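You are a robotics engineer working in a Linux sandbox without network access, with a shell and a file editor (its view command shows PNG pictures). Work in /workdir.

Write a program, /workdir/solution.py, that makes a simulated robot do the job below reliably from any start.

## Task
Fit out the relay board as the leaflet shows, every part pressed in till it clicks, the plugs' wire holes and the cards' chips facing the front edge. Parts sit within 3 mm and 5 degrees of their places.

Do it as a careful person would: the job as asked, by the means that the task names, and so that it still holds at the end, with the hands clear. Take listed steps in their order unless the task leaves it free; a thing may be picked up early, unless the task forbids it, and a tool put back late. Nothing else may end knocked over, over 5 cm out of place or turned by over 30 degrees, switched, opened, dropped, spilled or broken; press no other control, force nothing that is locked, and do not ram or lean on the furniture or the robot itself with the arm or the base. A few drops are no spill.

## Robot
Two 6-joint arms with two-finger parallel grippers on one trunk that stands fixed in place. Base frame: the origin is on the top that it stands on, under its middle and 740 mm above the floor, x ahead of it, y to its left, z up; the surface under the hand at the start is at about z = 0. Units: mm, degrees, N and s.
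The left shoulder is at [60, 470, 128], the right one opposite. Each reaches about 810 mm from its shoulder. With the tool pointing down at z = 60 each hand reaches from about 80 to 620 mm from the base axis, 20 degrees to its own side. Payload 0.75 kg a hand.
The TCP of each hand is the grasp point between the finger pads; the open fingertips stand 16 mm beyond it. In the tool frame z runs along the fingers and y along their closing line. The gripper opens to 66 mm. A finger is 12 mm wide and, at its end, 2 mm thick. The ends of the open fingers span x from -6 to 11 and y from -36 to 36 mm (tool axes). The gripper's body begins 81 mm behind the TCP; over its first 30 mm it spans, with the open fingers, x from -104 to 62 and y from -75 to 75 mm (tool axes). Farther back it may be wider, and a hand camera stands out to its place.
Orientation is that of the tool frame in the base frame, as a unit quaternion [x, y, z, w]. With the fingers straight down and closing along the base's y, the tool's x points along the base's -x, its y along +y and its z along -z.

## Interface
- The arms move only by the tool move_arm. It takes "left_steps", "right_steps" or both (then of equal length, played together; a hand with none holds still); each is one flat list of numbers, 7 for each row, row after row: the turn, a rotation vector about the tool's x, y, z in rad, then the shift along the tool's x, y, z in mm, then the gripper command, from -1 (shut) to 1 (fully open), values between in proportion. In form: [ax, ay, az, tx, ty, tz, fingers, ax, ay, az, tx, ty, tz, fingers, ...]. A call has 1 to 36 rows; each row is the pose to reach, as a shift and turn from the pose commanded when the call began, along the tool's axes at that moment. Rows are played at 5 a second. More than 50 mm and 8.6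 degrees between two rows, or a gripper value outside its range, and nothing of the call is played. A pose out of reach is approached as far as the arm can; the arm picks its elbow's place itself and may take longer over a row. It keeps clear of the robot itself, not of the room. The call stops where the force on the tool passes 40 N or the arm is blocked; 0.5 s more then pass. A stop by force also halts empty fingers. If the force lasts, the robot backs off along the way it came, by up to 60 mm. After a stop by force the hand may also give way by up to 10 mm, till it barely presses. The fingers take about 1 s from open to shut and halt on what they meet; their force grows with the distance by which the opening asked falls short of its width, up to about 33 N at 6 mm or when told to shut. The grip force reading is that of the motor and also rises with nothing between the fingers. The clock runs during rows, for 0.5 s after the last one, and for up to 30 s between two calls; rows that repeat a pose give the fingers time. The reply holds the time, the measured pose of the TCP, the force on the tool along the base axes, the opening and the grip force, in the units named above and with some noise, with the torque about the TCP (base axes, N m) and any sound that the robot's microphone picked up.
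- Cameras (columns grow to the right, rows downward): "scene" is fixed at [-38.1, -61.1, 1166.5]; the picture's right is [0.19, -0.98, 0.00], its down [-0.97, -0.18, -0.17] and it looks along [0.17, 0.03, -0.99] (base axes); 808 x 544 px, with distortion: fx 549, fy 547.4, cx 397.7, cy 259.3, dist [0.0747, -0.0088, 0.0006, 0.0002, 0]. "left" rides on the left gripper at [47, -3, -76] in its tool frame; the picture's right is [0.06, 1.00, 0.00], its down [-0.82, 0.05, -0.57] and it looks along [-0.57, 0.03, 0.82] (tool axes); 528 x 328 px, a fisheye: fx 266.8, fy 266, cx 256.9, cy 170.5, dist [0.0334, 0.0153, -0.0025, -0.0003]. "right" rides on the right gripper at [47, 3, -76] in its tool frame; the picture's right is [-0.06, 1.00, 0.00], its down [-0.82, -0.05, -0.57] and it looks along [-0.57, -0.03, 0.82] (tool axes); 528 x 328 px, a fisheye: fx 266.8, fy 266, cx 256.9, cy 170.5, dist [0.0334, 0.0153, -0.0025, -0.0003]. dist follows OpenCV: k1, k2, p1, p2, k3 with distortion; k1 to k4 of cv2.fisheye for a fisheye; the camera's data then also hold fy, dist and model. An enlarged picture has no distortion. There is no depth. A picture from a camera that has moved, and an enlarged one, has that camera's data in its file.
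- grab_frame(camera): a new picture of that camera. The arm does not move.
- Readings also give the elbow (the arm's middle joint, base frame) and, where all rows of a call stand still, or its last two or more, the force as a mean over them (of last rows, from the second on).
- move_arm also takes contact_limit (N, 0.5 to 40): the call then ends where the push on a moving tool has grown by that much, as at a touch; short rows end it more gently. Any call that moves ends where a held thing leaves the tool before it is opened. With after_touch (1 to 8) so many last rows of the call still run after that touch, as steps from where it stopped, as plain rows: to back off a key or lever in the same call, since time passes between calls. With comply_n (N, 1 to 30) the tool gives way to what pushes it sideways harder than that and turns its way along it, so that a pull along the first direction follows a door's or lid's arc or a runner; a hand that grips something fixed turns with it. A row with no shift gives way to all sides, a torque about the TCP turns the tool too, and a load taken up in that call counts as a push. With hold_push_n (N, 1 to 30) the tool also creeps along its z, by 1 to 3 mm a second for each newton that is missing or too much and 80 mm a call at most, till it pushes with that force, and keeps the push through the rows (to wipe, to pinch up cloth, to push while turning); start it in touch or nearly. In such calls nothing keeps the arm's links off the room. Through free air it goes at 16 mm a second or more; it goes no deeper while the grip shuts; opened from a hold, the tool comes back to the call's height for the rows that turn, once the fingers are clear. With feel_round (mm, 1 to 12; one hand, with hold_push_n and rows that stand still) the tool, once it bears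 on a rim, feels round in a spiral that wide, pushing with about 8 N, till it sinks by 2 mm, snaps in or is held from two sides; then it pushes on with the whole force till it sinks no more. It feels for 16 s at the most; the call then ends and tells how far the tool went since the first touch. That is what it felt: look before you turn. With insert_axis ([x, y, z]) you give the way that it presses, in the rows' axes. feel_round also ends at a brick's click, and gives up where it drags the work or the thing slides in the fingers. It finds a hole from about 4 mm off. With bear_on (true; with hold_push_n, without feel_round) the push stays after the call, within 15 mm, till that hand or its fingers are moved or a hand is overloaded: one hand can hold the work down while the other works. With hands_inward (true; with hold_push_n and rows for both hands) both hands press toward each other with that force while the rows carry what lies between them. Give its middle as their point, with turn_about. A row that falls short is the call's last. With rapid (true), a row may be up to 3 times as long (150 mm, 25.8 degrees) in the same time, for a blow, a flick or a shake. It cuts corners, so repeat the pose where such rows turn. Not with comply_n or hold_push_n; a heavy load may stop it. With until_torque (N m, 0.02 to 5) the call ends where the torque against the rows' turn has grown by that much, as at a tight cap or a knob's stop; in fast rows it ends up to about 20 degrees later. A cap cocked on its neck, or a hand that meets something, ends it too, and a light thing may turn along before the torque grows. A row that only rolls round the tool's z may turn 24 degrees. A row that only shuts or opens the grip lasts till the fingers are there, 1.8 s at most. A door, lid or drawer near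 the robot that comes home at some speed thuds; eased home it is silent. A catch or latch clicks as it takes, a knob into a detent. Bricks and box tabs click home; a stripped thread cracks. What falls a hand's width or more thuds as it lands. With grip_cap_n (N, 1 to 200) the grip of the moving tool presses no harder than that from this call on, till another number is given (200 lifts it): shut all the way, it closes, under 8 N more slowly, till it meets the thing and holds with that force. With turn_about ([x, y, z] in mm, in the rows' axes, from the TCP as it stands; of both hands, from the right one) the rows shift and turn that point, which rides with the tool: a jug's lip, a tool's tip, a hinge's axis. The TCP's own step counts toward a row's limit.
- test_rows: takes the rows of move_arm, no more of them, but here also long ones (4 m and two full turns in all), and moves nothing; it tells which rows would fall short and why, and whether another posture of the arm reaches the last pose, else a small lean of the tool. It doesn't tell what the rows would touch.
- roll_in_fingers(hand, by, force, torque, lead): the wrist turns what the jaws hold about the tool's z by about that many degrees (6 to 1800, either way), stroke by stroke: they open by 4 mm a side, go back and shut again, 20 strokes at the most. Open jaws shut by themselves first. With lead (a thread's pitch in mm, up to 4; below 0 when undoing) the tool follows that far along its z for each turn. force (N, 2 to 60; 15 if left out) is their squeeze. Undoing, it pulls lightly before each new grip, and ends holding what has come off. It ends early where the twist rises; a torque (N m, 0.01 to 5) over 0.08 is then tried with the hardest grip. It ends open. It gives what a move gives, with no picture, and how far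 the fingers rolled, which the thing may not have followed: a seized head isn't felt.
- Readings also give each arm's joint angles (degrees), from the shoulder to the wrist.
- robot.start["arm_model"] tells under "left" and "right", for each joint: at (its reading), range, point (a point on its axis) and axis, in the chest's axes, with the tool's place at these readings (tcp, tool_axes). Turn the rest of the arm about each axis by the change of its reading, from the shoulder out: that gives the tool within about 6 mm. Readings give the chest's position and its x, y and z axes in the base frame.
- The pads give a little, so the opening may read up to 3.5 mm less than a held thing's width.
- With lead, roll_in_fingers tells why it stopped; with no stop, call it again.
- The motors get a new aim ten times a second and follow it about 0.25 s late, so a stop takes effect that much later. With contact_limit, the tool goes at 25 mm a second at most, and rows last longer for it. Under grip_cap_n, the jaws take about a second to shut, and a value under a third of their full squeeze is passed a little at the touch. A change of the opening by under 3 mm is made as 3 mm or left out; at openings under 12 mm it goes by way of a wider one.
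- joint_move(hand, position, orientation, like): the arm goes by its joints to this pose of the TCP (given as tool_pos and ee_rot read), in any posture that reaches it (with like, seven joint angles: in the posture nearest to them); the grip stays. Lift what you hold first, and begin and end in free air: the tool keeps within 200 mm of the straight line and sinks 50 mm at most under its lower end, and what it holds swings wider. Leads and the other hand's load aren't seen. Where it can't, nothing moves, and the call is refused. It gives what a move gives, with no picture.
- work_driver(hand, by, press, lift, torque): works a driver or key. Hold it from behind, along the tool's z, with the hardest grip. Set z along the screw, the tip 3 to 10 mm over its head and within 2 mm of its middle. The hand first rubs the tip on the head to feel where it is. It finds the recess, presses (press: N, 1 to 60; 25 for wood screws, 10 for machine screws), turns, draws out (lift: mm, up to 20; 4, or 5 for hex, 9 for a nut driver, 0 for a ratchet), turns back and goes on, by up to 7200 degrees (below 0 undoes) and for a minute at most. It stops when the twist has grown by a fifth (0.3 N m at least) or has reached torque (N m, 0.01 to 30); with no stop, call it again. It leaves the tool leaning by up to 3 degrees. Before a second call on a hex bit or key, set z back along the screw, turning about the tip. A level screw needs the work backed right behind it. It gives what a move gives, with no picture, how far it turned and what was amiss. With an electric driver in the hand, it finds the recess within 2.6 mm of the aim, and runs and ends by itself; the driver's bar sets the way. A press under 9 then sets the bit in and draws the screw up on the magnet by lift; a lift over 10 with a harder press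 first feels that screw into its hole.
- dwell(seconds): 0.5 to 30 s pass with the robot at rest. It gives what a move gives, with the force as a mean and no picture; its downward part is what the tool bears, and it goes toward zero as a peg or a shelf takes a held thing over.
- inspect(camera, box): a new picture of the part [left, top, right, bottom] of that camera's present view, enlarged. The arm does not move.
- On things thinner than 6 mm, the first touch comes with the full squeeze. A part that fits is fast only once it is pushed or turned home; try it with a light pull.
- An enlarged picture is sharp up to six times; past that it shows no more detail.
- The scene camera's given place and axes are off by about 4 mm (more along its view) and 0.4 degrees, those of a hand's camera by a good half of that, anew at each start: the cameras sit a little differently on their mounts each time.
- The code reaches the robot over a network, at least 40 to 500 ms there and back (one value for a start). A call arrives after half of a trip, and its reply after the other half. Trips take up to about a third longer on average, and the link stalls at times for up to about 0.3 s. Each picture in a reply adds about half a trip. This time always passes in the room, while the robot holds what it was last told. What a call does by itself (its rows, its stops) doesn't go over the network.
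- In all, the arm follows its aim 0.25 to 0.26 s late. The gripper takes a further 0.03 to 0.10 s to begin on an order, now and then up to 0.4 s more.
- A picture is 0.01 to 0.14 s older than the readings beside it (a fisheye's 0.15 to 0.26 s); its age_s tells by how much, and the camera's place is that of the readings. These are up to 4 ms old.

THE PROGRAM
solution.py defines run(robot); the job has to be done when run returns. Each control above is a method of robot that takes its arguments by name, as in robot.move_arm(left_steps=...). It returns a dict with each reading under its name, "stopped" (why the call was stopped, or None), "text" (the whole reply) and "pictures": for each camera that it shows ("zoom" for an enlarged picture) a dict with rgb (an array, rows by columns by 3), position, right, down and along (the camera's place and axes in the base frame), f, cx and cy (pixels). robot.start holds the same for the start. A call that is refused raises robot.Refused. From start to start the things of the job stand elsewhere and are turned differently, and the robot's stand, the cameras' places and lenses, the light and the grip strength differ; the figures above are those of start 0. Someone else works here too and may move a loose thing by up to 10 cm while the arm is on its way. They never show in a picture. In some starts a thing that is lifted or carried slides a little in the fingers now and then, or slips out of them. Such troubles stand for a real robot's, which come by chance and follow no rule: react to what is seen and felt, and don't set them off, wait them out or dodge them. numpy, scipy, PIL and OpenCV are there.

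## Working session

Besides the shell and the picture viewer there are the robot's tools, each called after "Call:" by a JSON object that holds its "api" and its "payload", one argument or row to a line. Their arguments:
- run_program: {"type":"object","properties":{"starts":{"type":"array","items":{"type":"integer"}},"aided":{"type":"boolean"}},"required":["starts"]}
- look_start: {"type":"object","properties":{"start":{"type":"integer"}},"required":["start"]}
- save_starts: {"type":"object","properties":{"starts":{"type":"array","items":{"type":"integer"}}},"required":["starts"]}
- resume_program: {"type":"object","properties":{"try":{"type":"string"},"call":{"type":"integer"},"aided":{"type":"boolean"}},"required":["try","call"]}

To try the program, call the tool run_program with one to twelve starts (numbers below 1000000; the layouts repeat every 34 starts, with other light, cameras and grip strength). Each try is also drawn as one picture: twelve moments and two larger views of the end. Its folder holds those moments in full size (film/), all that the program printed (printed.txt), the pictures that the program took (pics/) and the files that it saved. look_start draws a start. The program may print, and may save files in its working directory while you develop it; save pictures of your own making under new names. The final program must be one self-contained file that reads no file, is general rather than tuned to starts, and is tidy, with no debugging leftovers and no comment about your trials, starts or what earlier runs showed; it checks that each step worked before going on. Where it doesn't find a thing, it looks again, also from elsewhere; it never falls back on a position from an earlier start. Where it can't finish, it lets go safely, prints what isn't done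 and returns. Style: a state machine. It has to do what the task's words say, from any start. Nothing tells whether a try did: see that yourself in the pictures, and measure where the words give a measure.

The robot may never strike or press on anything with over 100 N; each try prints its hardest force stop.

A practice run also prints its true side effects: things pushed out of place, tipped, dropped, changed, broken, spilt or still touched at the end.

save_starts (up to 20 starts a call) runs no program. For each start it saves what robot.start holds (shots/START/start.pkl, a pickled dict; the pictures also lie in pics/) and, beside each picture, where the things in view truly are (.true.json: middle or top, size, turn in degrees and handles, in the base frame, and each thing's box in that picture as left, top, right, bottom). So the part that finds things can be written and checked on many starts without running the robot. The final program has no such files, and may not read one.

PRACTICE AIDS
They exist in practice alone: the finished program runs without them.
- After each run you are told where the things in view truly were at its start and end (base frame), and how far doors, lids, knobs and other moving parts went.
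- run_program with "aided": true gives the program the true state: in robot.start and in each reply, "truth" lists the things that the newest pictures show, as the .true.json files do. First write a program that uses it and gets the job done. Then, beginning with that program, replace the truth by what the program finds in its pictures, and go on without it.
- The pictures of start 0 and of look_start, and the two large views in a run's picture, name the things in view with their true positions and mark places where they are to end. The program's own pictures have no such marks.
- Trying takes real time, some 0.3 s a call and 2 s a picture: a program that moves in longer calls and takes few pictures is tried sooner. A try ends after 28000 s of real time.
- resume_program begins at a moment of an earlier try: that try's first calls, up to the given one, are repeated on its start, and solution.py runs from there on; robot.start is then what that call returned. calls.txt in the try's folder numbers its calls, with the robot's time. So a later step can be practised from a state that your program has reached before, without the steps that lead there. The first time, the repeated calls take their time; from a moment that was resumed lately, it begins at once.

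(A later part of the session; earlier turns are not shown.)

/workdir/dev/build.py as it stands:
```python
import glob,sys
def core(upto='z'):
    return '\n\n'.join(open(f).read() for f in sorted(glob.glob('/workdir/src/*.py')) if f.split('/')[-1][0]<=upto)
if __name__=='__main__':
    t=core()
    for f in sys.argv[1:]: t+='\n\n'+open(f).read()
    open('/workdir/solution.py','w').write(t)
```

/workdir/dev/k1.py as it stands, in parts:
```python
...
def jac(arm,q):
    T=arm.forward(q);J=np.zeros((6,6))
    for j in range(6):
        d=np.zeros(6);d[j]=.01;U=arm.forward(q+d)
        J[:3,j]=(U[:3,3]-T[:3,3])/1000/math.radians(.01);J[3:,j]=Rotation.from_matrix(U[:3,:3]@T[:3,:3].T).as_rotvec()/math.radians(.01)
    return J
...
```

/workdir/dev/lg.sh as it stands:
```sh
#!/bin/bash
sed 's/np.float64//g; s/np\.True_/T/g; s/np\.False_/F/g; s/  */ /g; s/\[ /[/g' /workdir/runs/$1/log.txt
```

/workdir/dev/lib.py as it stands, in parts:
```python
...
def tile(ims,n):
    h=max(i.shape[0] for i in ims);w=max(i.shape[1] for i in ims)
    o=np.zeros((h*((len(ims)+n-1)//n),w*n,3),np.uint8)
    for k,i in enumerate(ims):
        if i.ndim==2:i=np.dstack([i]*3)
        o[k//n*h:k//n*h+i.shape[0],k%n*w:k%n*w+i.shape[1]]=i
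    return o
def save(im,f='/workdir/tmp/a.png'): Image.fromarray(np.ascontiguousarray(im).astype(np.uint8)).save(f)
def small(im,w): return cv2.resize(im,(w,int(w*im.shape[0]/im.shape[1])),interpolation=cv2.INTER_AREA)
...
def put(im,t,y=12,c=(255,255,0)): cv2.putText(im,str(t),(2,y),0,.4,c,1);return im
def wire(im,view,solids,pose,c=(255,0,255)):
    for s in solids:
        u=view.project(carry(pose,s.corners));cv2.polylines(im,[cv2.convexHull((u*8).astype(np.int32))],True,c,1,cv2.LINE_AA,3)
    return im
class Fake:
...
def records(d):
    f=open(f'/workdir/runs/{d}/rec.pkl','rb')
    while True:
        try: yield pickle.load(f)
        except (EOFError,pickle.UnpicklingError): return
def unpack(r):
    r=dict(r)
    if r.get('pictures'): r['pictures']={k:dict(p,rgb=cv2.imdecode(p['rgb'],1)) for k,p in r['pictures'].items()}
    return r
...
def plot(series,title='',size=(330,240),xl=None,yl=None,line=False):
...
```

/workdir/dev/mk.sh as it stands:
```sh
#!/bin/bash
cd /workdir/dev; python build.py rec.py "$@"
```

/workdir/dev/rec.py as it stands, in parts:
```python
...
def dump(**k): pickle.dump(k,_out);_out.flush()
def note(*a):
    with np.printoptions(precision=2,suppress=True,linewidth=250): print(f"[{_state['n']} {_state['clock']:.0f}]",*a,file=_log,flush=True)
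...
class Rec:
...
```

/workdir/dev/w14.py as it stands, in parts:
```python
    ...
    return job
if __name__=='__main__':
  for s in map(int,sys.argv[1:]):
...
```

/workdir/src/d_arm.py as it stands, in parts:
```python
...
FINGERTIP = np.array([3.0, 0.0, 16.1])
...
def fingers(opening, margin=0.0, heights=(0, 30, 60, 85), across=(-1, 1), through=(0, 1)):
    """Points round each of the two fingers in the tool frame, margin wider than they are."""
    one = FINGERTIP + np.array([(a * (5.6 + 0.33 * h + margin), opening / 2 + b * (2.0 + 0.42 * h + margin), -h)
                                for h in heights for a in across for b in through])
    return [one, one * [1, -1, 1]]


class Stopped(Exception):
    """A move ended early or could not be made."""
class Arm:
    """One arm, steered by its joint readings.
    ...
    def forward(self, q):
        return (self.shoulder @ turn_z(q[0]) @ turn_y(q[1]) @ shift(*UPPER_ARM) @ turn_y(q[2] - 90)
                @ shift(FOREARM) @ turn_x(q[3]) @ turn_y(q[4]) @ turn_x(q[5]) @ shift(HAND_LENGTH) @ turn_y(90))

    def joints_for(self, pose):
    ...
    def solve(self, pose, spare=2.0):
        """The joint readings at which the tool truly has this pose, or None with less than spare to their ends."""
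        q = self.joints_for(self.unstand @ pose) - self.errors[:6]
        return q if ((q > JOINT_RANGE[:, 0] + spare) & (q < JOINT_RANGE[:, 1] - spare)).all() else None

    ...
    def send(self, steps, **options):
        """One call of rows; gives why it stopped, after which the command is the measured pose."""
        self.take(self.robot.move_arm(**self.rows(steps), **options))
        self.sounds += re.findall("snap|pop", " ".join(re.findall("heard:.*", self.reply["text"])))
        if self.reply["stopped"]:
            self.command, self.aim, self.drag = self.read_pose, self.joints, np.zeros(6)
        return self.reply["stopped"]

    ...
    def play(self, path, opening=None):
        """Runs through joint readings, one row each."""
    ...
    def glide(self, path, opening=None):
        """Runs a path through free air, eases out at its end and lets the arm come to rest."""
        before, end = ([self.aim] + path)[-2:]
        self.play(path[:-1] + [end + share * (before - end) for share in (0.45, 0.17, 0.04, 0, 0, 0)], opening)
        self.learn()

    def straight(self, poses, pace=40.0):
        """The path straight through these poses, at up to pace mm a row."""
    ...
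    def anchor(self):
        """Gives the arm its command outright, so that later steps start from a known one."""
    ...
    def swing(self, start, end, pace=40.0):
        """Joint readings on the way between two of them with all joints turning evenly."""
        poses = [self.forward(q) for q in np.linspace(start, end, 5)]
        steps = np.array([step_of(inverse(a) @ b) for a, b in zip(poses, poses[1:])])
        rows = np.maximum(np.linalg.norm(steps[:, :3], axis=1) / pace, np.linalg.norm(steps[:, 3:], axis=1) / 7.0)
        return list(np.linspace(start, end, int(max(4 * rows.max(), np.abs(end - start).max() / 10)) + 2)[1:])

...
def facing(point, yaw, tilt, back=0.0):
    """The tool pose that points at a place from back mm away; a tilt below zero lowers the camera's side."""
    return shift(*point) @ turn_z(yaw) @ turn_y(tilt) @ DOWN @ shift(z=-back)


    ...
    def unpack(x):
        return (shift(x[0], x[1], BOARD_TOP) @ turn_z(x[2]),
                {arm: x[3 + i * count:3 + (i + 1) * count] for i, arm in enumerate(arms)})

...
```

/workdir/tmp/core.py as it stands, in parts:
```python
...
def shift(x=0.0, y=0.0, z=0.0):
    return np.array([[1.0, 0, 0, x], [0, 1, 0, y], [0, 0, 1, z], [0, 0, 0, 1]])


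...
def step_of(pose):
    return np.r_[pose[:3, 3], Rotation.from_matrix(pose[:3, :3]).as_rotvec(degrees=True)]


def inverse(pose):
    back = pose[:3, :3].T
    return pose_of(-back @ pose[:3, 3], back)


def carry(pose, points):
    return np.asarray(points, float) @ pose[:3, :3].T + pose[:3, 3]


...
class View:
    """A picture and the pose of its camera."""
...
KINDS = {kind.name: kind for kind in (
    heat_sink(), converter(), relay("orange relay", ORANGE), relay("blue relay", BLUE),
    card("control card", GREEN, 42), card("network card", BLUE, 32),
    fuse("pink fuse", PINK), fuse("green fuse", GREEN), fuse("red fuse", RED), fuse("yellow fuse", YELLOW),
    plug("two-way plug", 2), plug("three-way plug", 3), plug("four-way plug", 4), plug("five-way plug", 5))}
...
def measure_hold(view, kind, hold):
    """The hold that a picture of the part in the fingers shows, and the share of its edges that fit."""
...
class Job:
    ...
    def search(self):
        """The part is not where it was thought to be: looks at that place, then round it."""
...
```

Call:
{"api": "run_program", "payload": {
  "starts": [0]
}}

```text
start 0: the program crashed; ended at 53 s after 33 calls; force stops 3, the hardest at 65 N; side effects: none; picture: runs/013_start0/film.png
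truly, at the start (base frame, mm): blue relay middle [114.0, 207.0, 17.0], turned -119.0 degrees; orange relay middle [151.0, 316.0, 11.0], turned 10.0 degrees; orange relay middle [259.0, 277.0, 17.0], turned -115.0 degrees; blue relay middle [338.0, 493.0, 17.0], turned -83.0 degrees; pink fuse middle [231.0, 337.0, 7.0], turned 93.0 degrees; green fuse middle [341.0, 260.0, 7.0], turned -127.0 degrees; red fuse middle [66.0, 265.0, 7.0], turned -147.0 degrees; yellow fuse middle [378.0, 450.0, 7.0], turned -65.0 degrees; three-way terminal plug middle [238.0, -156.0, 9.0], turned -134.0 degrees; five-way terminal plug middle [70.0, -305.0, 13.0], turned -129.0 degrees; two-way terminal plug middle [193.0, -173.0, 13.0], turned -86.0 degrees; four-way terminal plug middle [101.0, -214.0, 9.0], turned -161.0 degrees; green control card middle [247.0, -227.0, 23.0], turned -95.0 degrees; blue network card middle [359.0, -199.0, 23.0], turned -112.0 degrees; silver converter middle [84.0, -134.0, 10.0], turned -176.0 degrees; heat sink middle [435.0, 399.0, 12.0], turned -33.0 degrees
truly, at the end (base frame, mm): blue relay middle [114.0, 207.0, 17.0], turned -119.0 degrees; orange relay middle [151.0, 316.0, 11.0], turned 10.0 degrees; orange relay middle [259.0, 277.0, 17.0], turned -115.0 degrees; blue relay middle [338.0, 493.0, 17.0], turned -83.0 degrees; pink fuse middle [231.0, 337.0, 7.0], turned 93.0 degrees; green fuse middle [341.0, 260.0, 7.0], turned -127.0 degrees; red fuse middle [66.0, 265.0, 7.0], turned -147.0 degrees; yellow fuse middle [378.0, 450.0, 7.0], turned -65.0 degrees; three-way terminal plug middle [238.0, -156.0, 9.0], turned -134.0 degrees; five-way terminal plug middle [70.0, -305.0, 13.0], turned -129.0 degrees; two-way terminal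 plug middle [193.0, -173.0, 13.0], turned -86.0 degrees; four-way terminal plug middle [101.0, -214.0, 9.0], turned -161.0 degrees; green control card middle [247.0, -227.0, 23.0], turned -95.0 degrees; blue network card middle [359.0, -199.0, 23.0], turned -112.0 degrees; silver converter middle [84.0, -134.0, 10.0], turned -176.0 degrees; heat sink middle [435.0, 399.0, 12.0], turned -33.0 degrees
Traceback (most recent call last):
  File "solution.py", line 1924, in run
    arm.glide(arm.swing(arm.aim, arm.solve(at(80))))
    ~~~~~~~~~^^^^^^^^^^^^^^^^^^^^^^^^^^^^^^^^^^^^^^^
  File "solution.py", line 564, in glide
    self.play(path[:-1] + [end + share * (before - end) for share in (0.45, 0.17, 0.04, 0, 0, 0)], opening)
    ~~~~~~~~~^^^^^^^^^^^^^^^^^^^^^^^^^^^^^^^^^^^^^^^^^^^^^^^^^^^^^^^^^^^^^^^^^^^^^^^^^^^^^^^^^^^^^^^^^^^^^^
  File "solution.py", line 1903, in play
    try: return _play(s,path,*a,**k)
                ~~~~~^^^^^^^^^^^^^^^
  File "solution.py", line 550, in play
    raise Stopped(self.reply["stopped"])
<run_path>.Stopped: stopped in row 5 (right hand): the force on the tool passed its limit at 65 N (the readings are from after the stop); the commanded pose is now the measured one

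During handling of the above exception, another exception occurred:

Traceback (most recent call last):
  File "solution.py", line 1941, in run
    arm.play(arm.straight([at(80)])); arm.anchor()
    ~~~~~~~~^^^^^^^^^^^^^^^^^^^^^^^^
  File "solution.py", line 1903, in play
    try: return _play(s,path,*a,**k)
                ~~~~~^^^^^^^^^^^^^^^
  File "solution.py", line 550, in play
    raise Stopped(self.reply["stopped"])
<run_path>.Stopped: stopped in row 2 (right hand): the force on the tool passed its limit at 52 N (the readings are from after the stop); the commanded pose is now the measured one
```

```bash
cd /workdir/dev; ./lg.sh 013_start0 | cut -c1-260
```

```text
[2 1] passes 160 True
[3 1] passes -160 True
[7 11] 0 down 10 [360.17 -469.44 9.21] [0.11 0.11 -0.11] [1.3, 1.1, 3.5] [-0.07 -0.41 0.1 0.24 -0.36 -0.18]
[8 12] 0 down 6 [360.8 -469.34 6.2 ] [0.11 -0. -0.11] [0.8, 1.0, 4.3] [-0.09 -0.31 0.21 0.25 -0.47 -0.2 ]
[9 14] 0 down 2 [360.63 -469.44 2.39] [0.11 -0.11 -0.11] [1.0, 0.8, 3.2] [-0.07 -0.18 0.09 0.25 -0.36 -0.18]
[10 15] 0 down -2 [360.63 -469.34 -0.11] [0.11 -0.11 -0.11] [-1.3, -0.4, 12.2] [-0.09 0.04 0.18 0.25 -0.67 -0.2 ]
[11 17] 0 down -6 [360.66 -469.41 -0.41] [-0. -0.23 -0.11] [-5.9, 0.3, 26.7] [0. 0.64 0.32 0.09 -1.29 -0. ]
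[12 18] TEXT stopped in row 4 (right hand): the force on the tool passed its limit at 42 N (the readings are from after the stop); the commanded pose is now the measured one
[12 18] STOP stopped in row 4 (right hand): the force on the tool passed its limit at 42 N (the readings are from after the stop); the commanded pose is now the measured one
[17 28] 1 down 10 [509.7 -470.96 9.7 ] [-0.11 0. 0.11] [1.5, -0.9, 3.5] [0.25 -0.34 -0.04 -0.16 -0.22 0.24]
[18 30] 1 down 6 [509.4 -470.46 5.6 ] [-0.11 0. 0.11] [1.5, -0.9, 3.3] [0.18 -0.3 -0.13 -0.16 -0.17 0.18]
[19 31] 1 down 2 [509.7 -470.36 1.4 ] [-0.11 -0. 0.11] [1.3, 0.1, 4.1] [0.17 -0.37 -0.05 -0.17 -0.17 0.17]
[20 33] 1 down -2 [509.73 -470.66 -0.21] [-0.11 -0.11 0.11] [0.2, 0.6, 10.2] [0.21 -0.08 -0.04 -0.17 -0.37 0.21]
[21 34] 1 down -6 [509.73 -470.66 -0.41] [-0.11 -0.11 0.11] [-2.0, 0.0, 16.8] [0.21 0.29 0.16 -0.17 -0.94 0.21]
[22 36] 1 down -10 [509.7 -470.66 -0.52] [-0.11 -0.34 0.11] [-6.1, -0.4, 22.3] [0.21 0.82 0.1 -0.17 -1.18 0.21]
[23 37] 1 down -14 [509.73 -470.66 -0.72] [-0.11 -0.46 0.11] [-8.6, 0.5, 29.7] [0.21 1.26 0.17 -0.17 -1.57 0.21]
[24 39] 1 side5,0 -14 [509.74 -470.61 -0.55] [0.11 0.92 0.34] [-22.6, 0.4, 21.2] [0.1 0.93 -0.83 0.09 -1.93 -0.26]
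[25 40] 1 side-5,0 -14 [509.95 -470.52 -0.06] [0.11 -1.26 0.23] [7.4, -0.1, 7.3] [0.08 -0.69 0.69 0.1 -0.71 -0.17]
[26 42] 1 side0,8 -14 [509.86 -470.27 -0.43] [0.34 -0.57 0.57] [-17.4, -3.2, 17.4] [1.23 1.05 -0.98 0.37 -0.42 0.22]
[27 43] 1 side0,-8 -14 [509.86 -470.97 -0.41] [-0.23 -0.23 -0.57] [-17.6, 2.5, 17.4] [-0.8 0.84 -0.61 -0.3 -0.92 -0.17]
[28 45] 1 up -6 [510.66 -468.07 0.49] [-0.11 -0.23 -0.11] [-3.6, -0.6, -1.1] [0.16 -1.1 -0.56 -0.16 -0.42 0.11]
[29 46] 1 up 2 [510.8 -467.97 2.8 ] [-0.11 0. -0.11] [-1.0, -0.9, -5.7] [0.15 -1.81 -0.58 -0.16 0.08 0.1 ]
[30 48] 1 up 10 [510.34 -467.77 10.01] [-0.11 0.23 -0.11] [1.5, 0.7, -5.2] [0.12 -1.96 -0.51 -0.16 -0.07 0.07]
[32 52] TEXT stopped in row 5 (right hand): the force on the tool passed its limit at 65 N (the readings are from after the stop); the commanded pose is now the measured one
[32 52] STOP stopped in row 5 (right hand): the force on the tool passed its limit at 65 N (the readings are from after the stop); the commanded pose is now the measured one
[33 53] TEXT stopped in row 2 (right hand): the force on the tool passed its limit at 52 N (the readings are from after the stop); the commanded pose is now the measured one
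```

View /workdir/runs/013_start0/film.png

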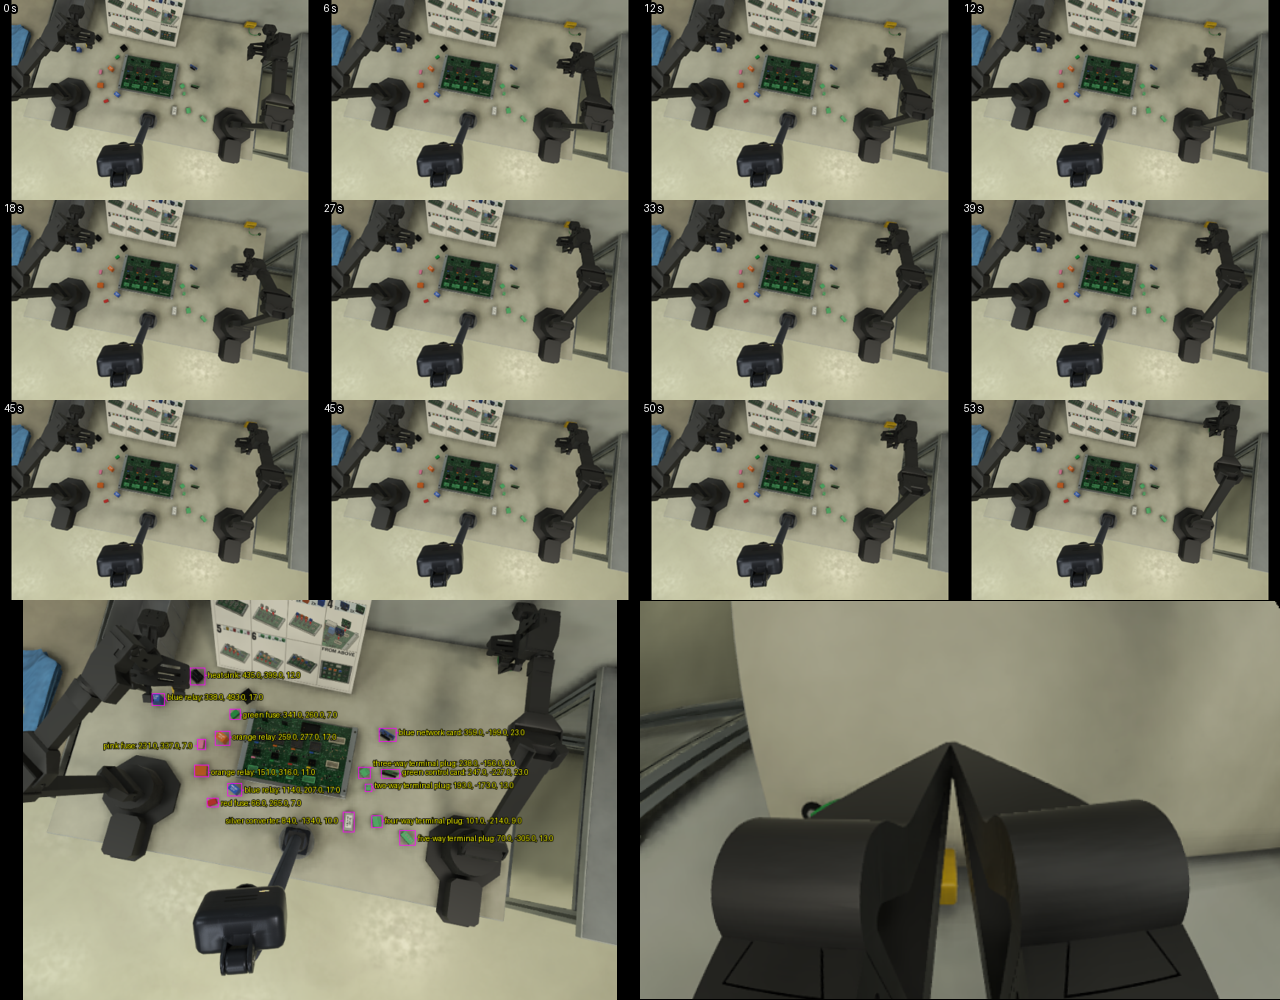

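```bash
cd /workdir/dev; cat > k3.py <<'E'
from k1 import *
d=sys.argv[1]
R=list(e for e in records(d) if e['kind'] in('start','probe'))
a=Arm(Fake(unpack(R[0]['r'])),'right')
S=[[] for _ in range(6)]
for e in R[1:]:
    J=jac(a,e['q']);t=J.T@np.r_[e['F'],e['M']]
    if len(sys.argv)>2:print(e['i'],e['tag'],(e['cmd']-e['q']),t,e['F'],e['M'])
    for j in range(6):S[j].append((e['i'],(e['cmd']-e['q'])[j],-t[j]))
ims=[]
for j in range(6):
    s=np.array(S[j]);ims.append(plot([(s[s[:,0]==i,1],s[s[:,0]==i,2]) for i in np.unique(s[:,0])],f'joint {j}',(400,300)));print(j,np.polyfit(s[:,1],s[:,2],1))
save(tile(ims,3))
E
python k3.py 013_start0 v
```

```text
0 down [-0.07 -0.41  0.1   0.24 -0.36 -0.18] [ 0.36 -0.9  -1.01  0.1   0.03 -0.03] [1.3, 1.1, 3.5] [-0.06, 0.29, 0.03]
0 down [-0.09 -0.31  0.21  0.25 -0.47 -0.2 ] [ 0.34 -1.14 -1.03  0.08  0.09 -0.04] [0.8, 1.0, 4.3] [-0.05, 0.25, 0.04]
0 down [-0.07 -0.18  0.09  0.25 -0.36 -0.18] [ 0.24 -0.83 -0.86  0.09  0.05 -0.  ] [1.0, 0.8, 3.2] [-0.03, 0.25, 0.0]
0 down [-0.09  0.04  0.18  0.25 -0.67 -0.2 ] [-0.11 -3.18 -1.76 -0.1   0.64 -0.01] [-1.3, -0.4, 12.2] [-0.05, 0.38, 0.01]
0 down [ 0.    0.64  0.32  0.09 -1.29 -0.  ] [ 0.09 -6.9  -2.9   0.03  1.7  -0.  ] [-5.9, 0.3, 26.7] [-0.02, 0.54, 0.0]
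1 down [ 0.25 -0.34 -0.04 -0.16 -0.22  0.24] [-0.38 -1.46 -1.16 -0.15 -0.02 -0.03] [1.5, -0.9, 3.5] [0.02, 0.28, 0.03]
1 down [ 0.18 -0.3  -0.13 -0.16 -0.17  0.18] [-0.4  -1.35 -1.08 -0.13 -0.   -0.01] [1.5, -0.9, 3.3] [0.03, 0.3, 0.01]
1 down [ 0.17 -0.37 -0.05 -0.17 -0.17  0.17] [ 0.07 -1.71 -1.23 -0.02  0.03 -0.02] [1.3, 0.1, 4.1] [-0.03, 0.29, 0.02]
1 down [ 0.21 -0.08 -0.04 -0.17 -0.37  0.21] [ 0.24 -4.26 -2.34  0.1   0.34  0.03] [0.2, 0.6, 10.2] [-0.02, 0.38, -0.03]
1 down [ 0.21  0.29  0.16 -0.17 -0.94  0.21] [-0.   -6.94 -3.23  0.02  0.83  0.  ] [-2.0, 0.0, 16.8] [0.02, 0.44, 0.0]
1 down [ 0.21  0.82  0.1  -0.17 -1.18  0.21] [-0.19 -8.87 -3.13 -0.07  1.73  0.  ] [-6.1, -0.4, 22.3] [-0.01, 0.54, 0.0]
1 down [ 0.21  1.26  0.17 -0.17 -1.57  0.21] [  0.21 -11.85  -4.11   0.06   2.29   0.01] [-8.6, 0.5, 29.7] [-0.04, 0.62, -0.01]
1 side5,0 [ 0.1   0.93 -0.83  0.09 -1.93 -0.26] [ 0.09 -6.76  2.7   0.15  4.88  0.08] [-22.6, 0.4, 21.2] [0.05, 0.3, -0.08]
1 side-5,0 [ 0.08 -0.69  0.69  0.1  -0.71 -0.17] [-0.11 -3.84 -4.23  0.03 -1.22  0.07] [7.4, -0.1, 7.3] [0.02, 0.29, -0.07]
1 side0,8 [ 1.23  1.05 -0.98  0.37 -0.42  0.22] [-1.48 -5.95  1.53 -0.52  3.42  0.03] [-17.4, -3.2, 17.4] [0.02, -0.03, -0.03]
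1 side0,-8 [-0.8   0.84 -0.61 -0.3  -0.92 -0.17] [ 1.12 -5.94  1.59  0.41  3.47 -0.  ] [-17.6, 2.5, 17.4] [-0.02, -0.04, 0.0]
1 up [ 0.16 -1.1  -0.56 -0.16 -0.42  0.11] [-0.3   1.17  1.81 -0.02  0.99  0.03] [-3.6, -0.6, -1.1] [0.08, 0.27, -0.03]
1 up [ 0.15 -1.81 -0.58 -0.16  0.08  0.1 ] [-0.43  2.41  1.55 -0.11 -0.09  0.02] [-1.0, -0.9, -5.7] [0.05, -0.29, -0.02]
1 up [ 0.12 -1.96 -0.51 -0.16 -0.07  0.07] [ 0.29  1.91  0.57  0.18 -0.59  0.02] [1.5, 0.7, -5.2] [0.06, -0.29, -0.02]
0 [ 1.26 -0.13]
1 [3.81 3.83]
2 [4.38 1.49]
3 [ 0.3 -0. ]
4 [2.09 0.36]
5 [ 0.02 -0.01]
```

```bash
cd /workdir/dev; cat > p1.py <<'E'
def jac(arm,q,tip):
    T=carry(arm.forward(q),tip)
    return np.array([(carry(arm.forward(q+d),tip)-T)/1000/math.radians(.01) for d in np.eye(6)*.01]).T
def run(robot):
    robot = Rec(robot)
    arm = Arm(robot, 'right'); arm.anchor()
    arm.play([arm.aim]*3, 0)
    K=np.array([1.26,6.0,5.5,1.4,1.9,0.3])
    for i, (x, y, yaw, tilt) in enumerate([(360,-470,0,0),(490,-470,0,0),(520,-470,0,-24),(430,-470,0,20),(480,-470,90,-24),(440,-290,150,0)]):
        at = lambda z: facing((x, y, z), yaw, tilt) @ shift(*-FINGERTIP)
        try:
            arm.glide(arm.swing(arm.aim, arm.solve(at(110))))
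            arm.glide(arm.straight([at(14)], 10))
            arm.play(arm.straight([at(-1)]*2, 4))
            base = arm.joints_for(arm.command); q0 = arm.joints; J = jac(arm, q0, FINGERTIP)
            def go(f):
                c = arm.forward(base + J.T @ np.array(f, float) / K)
                if arm.send([step_of(inverse(arm.command) @ c)]*4): raise Stopped('x')
                arm.command = c
                dump(kind='probe', i=i, tag=f, cmd=arm.joints_for(arm.command), q=arm.joints, F=arm.reply['right_contact_force'], M=arm.reply['right_moment'], aim=arm.aim)
                note(i, f, carry(arm.pose, FINGERTIP)-[x,y,0], step_of(arm.pose @ inverse(at(0)))[3:], arm.reply['right_contact_force'], arm.joints_for(arm.command)-arm.joints)
            for f in (0, 7, 14, 21, 28): go([0,0,-f])
            for f in ((6,0,-24),(-6,0,-24),(0,6,-24),(0,-6,-24),(0,0,-14),(0,0,0)): go(f)
            arm.glide(arm.straight([at(110)]))
        except Stopped as e:
            note('STOP', e)
            arm.play(arm.straight([at(110)])); arm.anchor()
E
./mk.sh p1.py
```

```text
(no output)
```

Call:
{"api": "run_program", "payload": {
  "starts": [0]
}}

```text
start 0: the program ran to its end; ended at 161 s after 87 calls; force stops 1, the hardest at 40 N; side effects: none; picture: runs/014_start0/film.png
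truly, at the start (base frame, mm): blue relay middle [114.0, 207.0, 17.0], turned -119.0 degrees; orange relay middle [151.0, 316.0, 11.0], turned 10.0 degrees; orange relay middle [259.0, 277.0, 17.0], turned -115.0 degrees; blue relay middle [338.0, 493.0, 17.0], turned -83.0 degrees; pink fuse middle [231.0, 337.0, 7.0], turned 93.0 degrees; green fuse middle [341.0, 260.0, 7.0], turned -127.0 degrees; red fuse middle [66.0, 265.0, 7.0], turned -147.0 degrees; yellow fuse middle [378.0, 450.0, 7.0], turned -65.0 degrees; three-way terminal plug middle [238.0, -156.0, 9.0], turned -134.0 degrees; five-way terminal plug middle [70.0, -305.0, 13.0], turned -129.0 degrees; two-way terminal plug middle [193.0, -173.0, 13.0], turned -86.0 degrees; four-way terminal plug middle [101.0, -214.0, 9.0], turned -161.0 degrees; green control card middle [247.0, -227.0, 23.0], turned -95.0 degrees; blue network card middle [359.0, -199.0, 23.0], turned -112.0 degrees; silver converter middle [84.0, -134.0, 10.0], turned -176.0 degrees; heat sink middle [435.0, 399.0, 12.0], turned -33.0 degrees
truly, at the end (base frame, mm): blue relay middle [114.0, 207.0, 17.0], turned -119.0 degrees; orange relay middle [151.0, 316.0, 11.0], turned 10.0 degrees; orange relay middle [259.0, 277.0, 17.0], turned -115.0 degrees; blue relay middle [338.0, 493.0, 17.0], turned -83.0 degrees; pink fuse middle [231.0, 337.0, 7.0], turned 93.0 degrees; green fuse middle [341.0, 260.0, 7.0], turned -127.0 degrees; red fuse middle [66.0, 265.0, 7.0], turned -147.0 degrees; yellow fuse middle [378.0, 450.0, 7.0], turned -65.0 degrees; three-way terminal plug middle [238.0, -156.0, 9.0], turned -134.0 degrees; five-way terminal plug middle [70.0, -305.0, 13.0], turned -129.0 degrees; two-way terminal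 plug middle [193.0, -173.0, 13.0], turned -86.0 degrees; four-way terminal plug middle [101.0, -214.0, 9.0], turned -161.0 degrees; green control card middle [247.0, -227.0, 23.0], turned -95.0 degrees; blue network card middle [359.0, -199.0, 23.0], turned -112.0 degrees; silver converter middle [84.0, -134.0, 10.0], turned -176.0 degrees; heat sink middle [435.0, 399.0, 12.0], turned -33.0 degrees
```

```bash
cd /workdir/dev; ./lg.sh 014_start0 | cut -c1-200; python k3.py 014_start0
```

```text
[6 12] 0 [0, 0, 0] [0.16 0.69 -0.21] [0. -0.23 0.11] [-0.1, 0.4, 9.7] [0.02 -0.05 -0. 0.01 -0.27 0.11]
[7 14] 0 [0, 0, -7] [0.1 0.66 -0.42] [-0.11 -0.34 0.11] [-1.3, -0.7, 14.5] [-0.06 0.35 0.15 0.17 -0.09 -0.07]
[8 16] 0 [0, 0, -14] [0.1 0.63 -0.42] [0.11 -0.34 0.11] [-1.4, 0.3, 15.9] [0.11 0.7 0.43 -0.15 -0.1 0.32]
[9 17] 0 [0, 0, -21] [0.13 0.66 -0.62] [-0.11 -0.46 0.11] [2.8, -0.8, 24.3] [-0.06 1.08 0.61 0.17 0.07 -0.07]
[10 18] 0 [0, 0, -28] [0.13 0.69 -0.72] [0. -0.46 0.11] [-2.5, -0.1, 27.7] [0.01 1.42 0.87 0.01 0.08 0.11]
[11 20] 0 (6, 0, -24) [0.13 0.66 -0.62] [-0.11 -0.46 0.11] [-10.2, -0.3, 25.9] [-0.06 1.1 0.26 0.17 -0.61 -0.07]
[12 22] 0 (-6, 0, -24) [0.13 0.66 -0.72] [-0.11 -0.46 0.11] [5.7, 0.3, 24.0] [-0.06 1.34 1.18 0.17 0.77 -0.07]
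[13 23] 0 (0, 6, -24) [0.23 0.99 -0.72] [0. -0.46 0.11] [-1.7, -6.3, 24.4] [1.39 1.2 0.74 0.69 0.08 0.11]
[14 25] 0 (0, -6, -24) [0.13 0.39 -0.62] [-0. -0.46 0.11] [-0.8, 6.1, 24.6] [-1.36 1.23 0.72 -0.67 0.07 0.11]
[15 26] 0 (0, 0, -14) [0.13 0.66 -0.52] [-0.11 -0.46 0.11] [-1.0, -0.4, 19.7] [-0.06 0.75 0.34 0.17 0.06 -0.07]
[16 28] 0 (0, 0, 0) [0.1 0.66 -0.32] [-0.11 -0.34 0.11] [-7.3, -0.1, 10.3] [-0.06 0.01 -0.11 0.17 -0.11 -0.07]
[21 40] 1 [0, 0, 0] [-0.14 -0.39 -0.01] [0. -0.23 -0.23] [0.3, 0.2, 7.8] [0.1 -0.01 -0.3 0.01 0.04 -0.22]
[22 41] 1 [0, 0, -7] [-0.14 -0.39 -0.21] [0. -0.23 -0.11] [-3.4, 0.0, 10.6] [0.1 0.47 0.01 0.01 0.07 -0.11]
[23 42] 1 [0, 0, -14] [-0.14 -0.43 -0.41] [-0.11 -0.23 -0.11] [1.7, 0.4, 18.1] [0.04 0.95 0.32 0.15 0.09 -0.23]
[24 44] 1 [0, 0, -21] [-0.14 -0.43 -0.51] [-0.11 -0.23 -0.11] [0.9, 0.3, 22.0] [0.04 1.44 0.64 0.15 0.1 -0.23]
[25 46] 1 [0, 0, -28] [0.16 -0.63 -0.71] [-0.11 -0.23 -0.11] [-2.8, -0.9, 25.6] [0.07 1.87 1.03 0.15 0.09 -0.21]
[26 47] 1 (6, 0, -24) [0.1 -0.69 -0.6 ] [0. 0. -0.11] [-12.0, -0.7, 23.9] [0.14 1.34 0.65 0.01 -0.93 -0.07]
[27 49] 1 (-6, 0, -24) [0.2 -0.62 -0.7 ] [-0.11 -0. -0.23] [4.5, -0.6, 23.8] [0.07 1.57 1.5 0.15 0.44 -0.32]
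[28 50] 1 (0, 6, -24) [0.2 -0.23 -0.8 ] [-0.11 -0. -0.11] [3.6, -5.2, 28.2] [2.07 1.43 1.08 0.93 -0.22 -0.2 ]
[29 52] 1 (0, -6, -24) [0.2 -1.03 -0.6 ] [-0.11 -0. -0.11] [1.5, 5.5, 24.1] [-1.92 1.45 1.09 -0.64 -0.26 -0.21]
[30 53] 1 (0, 0, -14) [0.23 -0.66 -0.41] [0.11 -0.11 -0.11] [3.2, 0.1, 20.2] [0.19 0.82 0.54 -0.12 -0.12 0.06]
[31 55] 1 (0, 0, 0) [0.03 -0.76 -0.41] [0.11 -0.11 -0.11] [3.1, -0.5, 9.4] [0.2 -0.15 -0.16 -0.12 -0.08 0.07]
[36 67] 2 [0, 0, 0] [-0.49 -0.17 5.8 ] [0.16 -0.37 -0.2 ] [-10.7, -0.4, 21.1] [0.1 0.8 -0.14 -0.28 -0.87 0.22]
[37 68] 2 [0, 0, -7] [-0.49 -0.1 5.6 ] [0.07 -0.37 -0.34] [-9.3, -0.6, 25.8] [0.01 1.31 0.25 0.12 -0.52 -0.32]
[38 70] 2 [0, 0, -14] [-0.49 -0.1 5.5 ] [0.05 -0.37 -0.22] [-14.1, 0.2, 28.2] [0.02 1.84 0.65 0.05 -0.19 -0.13]
[39 71] 2 [0, 0, -21] [-0.69 0.07 5.4 ] [-0.06 -0.37 -0.25] [-6.9, -0.5, 34.8] [-0.07 2.39 1. 0.4 0.17 -0.51]
[40 73] TEXT stopped in row 4 (right hand): the force on the tool passed its limit at 40 N (the readings are from after the stop); the commanded pose is now the measured one
[40 73] STOP x
[46 86] 3 [0, 0, 0] [0.27 -0.77 -1.6 ] [-0.21 0.04 0.15] [0.9, 0.4, 5.2] [0.03 -0.46 0.16 0.28 -0.38 -0.16]
[47 87] 3 [0, 0, -7] [0.32 -0.47 -1.63] [-0.21 -0.19 0.15] [5.4, 0.3, 13.8] [-0.01 0.11 0.19 0.27 -0.38 -0.2 ]
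[48 88] 3 [0, 0, -14] [0.22 -0.58 -1.73] [0.13 -0.19 0.09] [3.3, -0.2, 18.6] [0.16 0.55 0.38 -0.02 -0.64 0.09]
[49 90] 3 [0, 0, -21] [0.28 -0.58 -1.86] [0.13 -0.42 0.09] [4.7, -1.5, 23.1] [0.16 1.12 0.4 -0.01 -0.63 0.09]
[50 92] 3 [0, 0, -28] [0.28 -0.61 -2.06] [0.02 -0.42 0.11] [3.0, -0.8, 29.9] [0.11 1.53 0.62 0.09 -0.88 0. ]
[51 93] 3 (6, 0, -24) [0.18 -0.6 -1.96] [-0. -0.42 0. ] [-10.2, -0.4, 25.0] [0.13 1.18 0.07 0.07 -1.36 -0.1 ]
[52 95] 3 (-6, 0, -24) [0.28 -0.6 -2.06] [0. -0.42 -0. ] [5.9, -1.2, 24.3] [0.12 1.41 0.89 0.07 -0.08 -0.1 ]
[53 96] 3 (0, 6, -24) [0.28 -0.17 -2.06] [0.11 -0.42 -0.02] [-2.7, -5.1, 25.2] [1.89 1.28 0.49 0.86 -0.72 0.01]
[54 98] 3 (0, -6, -24) [0.28 -0.9 -1.96] [-0. -0.42 -0. ] [1.2, 5.5, 25.8] [-1.6 1.29 0.49 -0.82 -0.73 -0.12]
[55 99] 3 (0, 0, -14) [0.28 -0.6 -1.76] [0. -0.42 0. ] [-3.9, 0.2, 16.2] [0.12 0.69 0.18 0.06 -0.36 -0.1 ]
[56 101] 3 (0, 0, 0) [0.22 -0.5 -1.33] [-0. -0.19 0. ] [-0.1, -0.4, 6.4] [0.11 -0.27 -0.05 0.05 -0.13 -0.11]
[61 115] 4 [0, 0, 0] [-0.1 -1.39 -0.43] [0. 0.02 -0.08] [-0.3, -0.3, 6.2] [0.16 -0.24 0.02 0.25 -0.18 0.01]
[62 116] 4 [0, 0, -7] [-0.1 -1.45 -0.72] [0.16 0.05 -0.24] [2.2, -3.0, 13.5] [0.24 0.18 0.28 -0.27 -0.32 0.04]
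[63 118] 4 [0, 0, -14] [-0.1 -1.45 -0.82] [0.16 0.05 -0.24] [3.4, -2.4, 16.9] [0.24 0.65 0.57 -0.61 -0.44 0.05]
[64 119] 4 [0, 0, -21] [-0.18 -1.57 -1.12] [0.08 -0.03 -0.25] [4.1, -2.6, 22.0] [0.23 1.17 0.74 -0.93 -0.4 0.08]
[65 121] 4 [0, 0, -28] [-0.28 -1.67 -1.32] [0.08 -0.03 -0.25] [-2.5, 0.1, 26.3] [0.24 1.64 1. -1.27 -0.51 0.11]
[66 122] 4 (6, 0, -24) [-0.28 -1.57 -1.22] [0.08 -0.03 -0.25] [-7.0, 0.1, 25.6] [0.24 1.25 0.44 -0.73 -1.05 0.03]
[67 124] 4 (-6, 0, -24) [-0.13 -1.67 -1.22] [0.08 -0.15 -0.45] [6.8, -1.6, 23.6] [0.25 1.59 1.09 -1.53 0.4 0.13]
[68 125] 4 (0, 6, -24) [-0.15 -1.25 -1.32] [0.16 -0.11 -0.27] [-1.3, -5.5, 23.0] [2.23 1.41 0.86 -0.53 -0.08 0.19]
[69 127] 4 (0, -6, -24) [-0.15 -1.99 -1.13] [0. -0.07 -0.43] [1.6, 4.2, 24.0] [-1.74 1.42 0.69 -1.73 -0.58 -0.04]
[70 128] 4 (0, 0, -14) [-0.25 -1.55 -0.92] [0.16 -0.07 -0.43] [-0.1, -2.0, 17.7] [0.27 0.77 0.34 -0.73 -0.18 0.06]
[71 130] 4 (0, 0, 0) [-0.27 -1.53 -0.61] [0.24 -0.03 -0.25] [0.1, -1.6, 7.5] [0.3 -0.24 -0.11 -0.05 -0.12 0.19]
[76 143] 5 [0, 0, 0] [-0.1 1.68 -0.5 ] [-0.11 0.03 0.34] [0.5, 1.0, 6.7] [-0.31 -0.46 0.27 0.29 -0.5 -0.15]
[77 145] 5 [0, 0, -7] [-0.06 1.83 -0.6 ] [0.08 -0.14 0.09] [0.3, 0.2, 12.5] [-0.27 0.15 0.38 0.18 -0.15 -0.31]
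[78 146] 5 [0, 0, -14] [-0.06 1.83 -0.7 ] [0.08 -0.14 0.2 ] [4.0, 1.9, 18.2] [-0.27 0.63 0.69 0.19 -0.13 -0.19]
[79 148] 5 [0, 0, -21] [-0.02 1.85 -0.89] [0.16 -0.28 0.2 ] [0.8, 0.8, 23.2] [-0.27 1.18 0.85 0.19 0.13 -0.18]
[80 149] 5 [0, 0, -28] [0.12 1.88 -0.89] [0.24 -0.42 0.2 ] [5.7, 3.4, 29.5] [-0.26 1.75 1.05 0.19 0.34 -0.16]
[81 151] 5 (6, 0, -24) [0.09 1.58 -0.79] [0.27 -0.31 0.09] [-7.9, -0.7, 24.4] [-1.05 1.34 0.54 -0.25 -0.39 -0.18]
[82 152] 5 (-6, 0, -24) [0.1 2.12 -0.89] [0.38 -0.34 0.2 ] [10.4, 2.9, 24.8] [0.66 1.56 1.28 0.33 0.93 0.03]
[83 154] 5 (0, 6, -24) [0.1 2.22 -0.79] [0.38 -0.34 0.2 ] [4.6, -2.7, 25.2] [1.59 1.4 0.74 0.67 -0.01 -0.06]
[84 155] 5 (0, -6, -24) [0.1 1.62 -0.79] [0.38 -0.34 0.2 ] [2.9, 6.3, 23.2] [-1.95 1.55 1.03 -0.7 0.62 0.12]
[85 157] 5 (0, 0, -14) [0.1 1.82 -0.59] [0.38 -0.34 0.2 ] [-3.5, -1.6, 16.5] [-0.17 0.8 0.43 -0.03 0.27 0.04]
[86 158] 5 (0, 0, 0) [0.16 1.79 -0.3 ] [0.3 -0.2 0.2] [-7.1, -2.5, 3.9] [-0.17 -0.25 -0.02 -0.04 -0.02 0.03]
0 [1.15 0.08]
1 [4.38 3.64]
2 [5.16 1.7 ]
3 [ 1.19 -0.1 ]
4 [ 2.   -0.03]
5 [ 0.04 -0.01]
```

```bash
cd /workdir/dev; grep -h "STOPPED" ../runs/012_*/log.txt ../runs/010_*/log.txt | sed 's/\[[0-9 ]*\] //; s/[0-9]\+/N/g' | sort | uniq -c | sort -rn; grep -c "thud" ../runs/01[02]_*/log.txt; grep "no longer\|leaves the tool\|left the tool\|slip" ../runs/0{08,09,10,12}_*/log.txt | cut -c1-250; python - <<'E'
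import re,glob,numpy as np
for d in sorted(glob.glob('/workdir/runs/012_*')):
    out=[];prev=None
    for l in open(d+'/log.txt'):
        l=l.replace('[ ','[')
        if 'STATE' in l: st=l.split()[-1]
        m=re.search(r'\[(\d+) \d+\] hold (.*) (\d\.\d\d) \[([^\]]*)\] \[([^\]]*)\]',l)
        if m:
            v=np.array(m[4].split(),float);r=np.array(m[5].split(),float)
            if float(m[3])<0.55 or abs(v).max()>2.5 or abs(r).max()>4: out.append(f'{m[1]} {st} {m[2]} {m[3]} {v.round(1)} {r.round(0)}')
    print(d[-7:],*out,sep='\n   ')
E
```

```text
     43 STOPPED no clear way
     23 STOPPED stopped in row N (left hand): the force on the tool passed its limit at N N (the readings are from after the stop); the commanded pose is now the measured one
     17 STOPPED the fingers did not meet the part
      3 STOPPED the part does not go into its socket
      2 STOPPED the arm fell short
      1 STOPPED stopped in row N (right hand): the force on the tool passed its limit at N N (the readings are from after the stop); the commanded pose is now the measured one
../runs/010_start0/log.txt:0
../runs/010_start1/log.txt:0
../runs/010_start10/log.txt:0
../runs/010_start17/log.txt:0
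../runs/010_start23/log.txt:0
../runs/010_start3/log.txt:0
../runs/010_start4/log.txt:0
../runs/010_start5/log.txt:0
../runs/012_start1/log.txt:0
../runs/012_start16/log.txt:0
../runs/012_start17/log.txt:0
../runs/012_start19/log.txt:0
../runs/012_start21/log.txt:0
../runs/012_start24/log.txt:0
../runs/012_start3/log.txt:0
../runs/012_start6/log.txt:0
_start1
   1962 grasp five-way plug 0.98 [ 0.4 -0.4 -2.7] [ 0. -1.  0.]
   2116 grasp five-way plug 0.79 [ 0.2 -0.1 -2.8] [1. 3. 0.]
start16
   479 insert converter 0.90 [ 1.5  0.  -4.2] [1. 4. 0.]
   1219 grasp red fuse 0.51 [0.3 0.  0.1] [ 0. -0. -0.]
   1223 set_down red fuse 0.51 [ 0. -0.  0.] [ 0.  0. -0.]
   1443 grasp five-way plug 0.85 [ 0.6 -0.   0.2] [0. 4. 0.]
   1447 set_down five-way plug 1.00 [ 0.2  0.  -0.7] [-0. -4. -0.]
start17
   441 recover heat sink 0.86 [ 0.2  0.  -3.1] [-1.  2.  0.]
   712 insert blue relay 0.99 [ 0.  -0.   2.9] [ 0.  0. -0.]
   1089 set_down control card 0.98 [0.  0.  3.6] [ 0.  0. -0.]
   1164 insert control card 0.90 [ 0.9 -0.3  4.1] [ 0. -1. -0.]
   1436 set_down yellow fuse 0.97 [0.  0.  2.9] [ 0.  3. -0.]
   1529 insert three-way plug 0.77 [0.4 0.  0.7] [-0.  7. -0.]
   1574 grasp five-way plug 1.00 [-1.3 -0.1 -2.6] [-0. -0. -0.]
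start19
   849 insert orange relay 0.65 [ 0.1 -0.   5.6] [-0.  1.  0.]
   1181 set_down control card 0.45 [ 0.4 -0.6  1.5] [ 1. -1.  1.]
   1664 insert three-way plug 0.74 [0.6 0.  0.4] [ 0.  9. -0.]
start21
   1131 insert orange relay 0.48 [ 0.1  0.  -0. ] [-0. -1.  0.]
   1420 set_down pink fuse 1.00 [ 1.7  0.3 -3.6] [0. 2. 0.]
   2265 insert four-way plug 0.80 [ 0.2 -0.   0.6] [ 0. 10.  0.]
start24
   940 insert orange relay 0.99 [ 0.6 -0.1 -0.7] [ 1.  5. -0.]
   1231 set_down pink fuse 1.00 [ 2.1  0.4 -4. ] [-0.  3. -0.]
   1298 set_down green fuse 0.94 [-1.7  0.4  2.8] [ 0. -7.  0.]
_start3
   3783 insert yellow fuse 0.48 [ 0.2 -0.   0. ] [ 0. -0. -0.]
   3795 insert yellow fuse 0.00 [ 0. -0.  0.] [-0. -0.  0.]
   3808 insert yellow fuse 0.00 [-0.  0.  0.] [-0.  0. -0.]
   3821 recover yellow fuse 0.00 [ 0. -0. -0.] [-0. -0.  0.]
   3826 set_down yellow fuse 0.00 [-0.  0.  0.] [-0.  0. -0.]
   3943 insert three-way plug 0.80 [0.  0.  0.4] [-0.  6. -0.]
   4093 insert two-way plug 0.77 [ 0.6 -0.1  0.5] [0. 9. 0.]
_start6
   410 grasp heat sink 0.89 [ 1.6  0.  -2.7] [ 1.  0. -0.]
   1505 insert three-way plug 0.66 [ 1.   0.2 -1.6] [-0.  5. -0.]
```

```bash
cd /workdir/dev; cat > k4.py <<'E'
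from lib import *
def holdviews(d):
    last=None
    for e in records(d):
        if e['kind']=='call':call=e
        if e['kind']=='view':last=(e,call)
        if e['kind']=='hold':
            w,c=last;r=unpack(c['r']);p=list(r['pictures'].values())[0]
            v=View(p,w['pose'],[carry(w['tool']@shift(z=1),f) for f in fingers(w['width']-1,1.)]);v.tool=w['tool'];v.n=e['n'];v.truth=r.get('truth');v.width=w['width']
            yield v,KINDS[e['name']],e['hold']
if __name__=='__main__':
  if not os.path.exists('../tmp/holds12.pkl'):
    H=[]
    for d in sorted(glob.glob('../runs/012_*')):
        d=d.split('/')[-1]
        for v,k,h in holdviews(d):
            H.append((d,v.n,dict(rgb=cv2.imencode('.jpg',v.rgb,[1,97])[1],f=v.focal[0],fy=v.focal[1],cx=v.centre[0],cy=v.centre[1]),v.pose,v.tool,v.width,k.name,h,v.truth))
    pickle.dump(H,open('../tmp/holds12.pkl','wb'));print(len(H))
def load():
    for d,n,p,pose,tool,w,k,h,t in pickle.load(open('../tmp/holds12.pkl','rb')):
        v=View(dict(p,rgb=cv2.imdecode(p['rgb'],1)),pose,[carry(tool@shift(z=1),f) for f in fingers(w-1,1.)]);v.tool,v.n,v.d,v.truth=tool,n,d,t
        yield v,KINDS[k],h
if __name__=='__main__':
    W={('17',1529),('19',1664),('21',2265),('3',3943),('3',3783),('3',3795),('21',1131),('19',849),('19',1181),('16',1219),('6',1505),('24',940)}
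    ims=[]
    for v,k,h in load():
        if (v.d.split('start')[1],v.n) in W:
            g,fit=measure_hold(v,k,h);im=wire(v.rgb.copy(),v,k.solids,v.tool@inverse(h),(255,255,0));im=wire(im,v,k.solids,v.tool@inverse(g));ims.append(put(small(im,380),f'{v.d} {v.n} {fit:.2f}'))
    save(tile(ims,4))
E
python k4.py
```

```text
602
```

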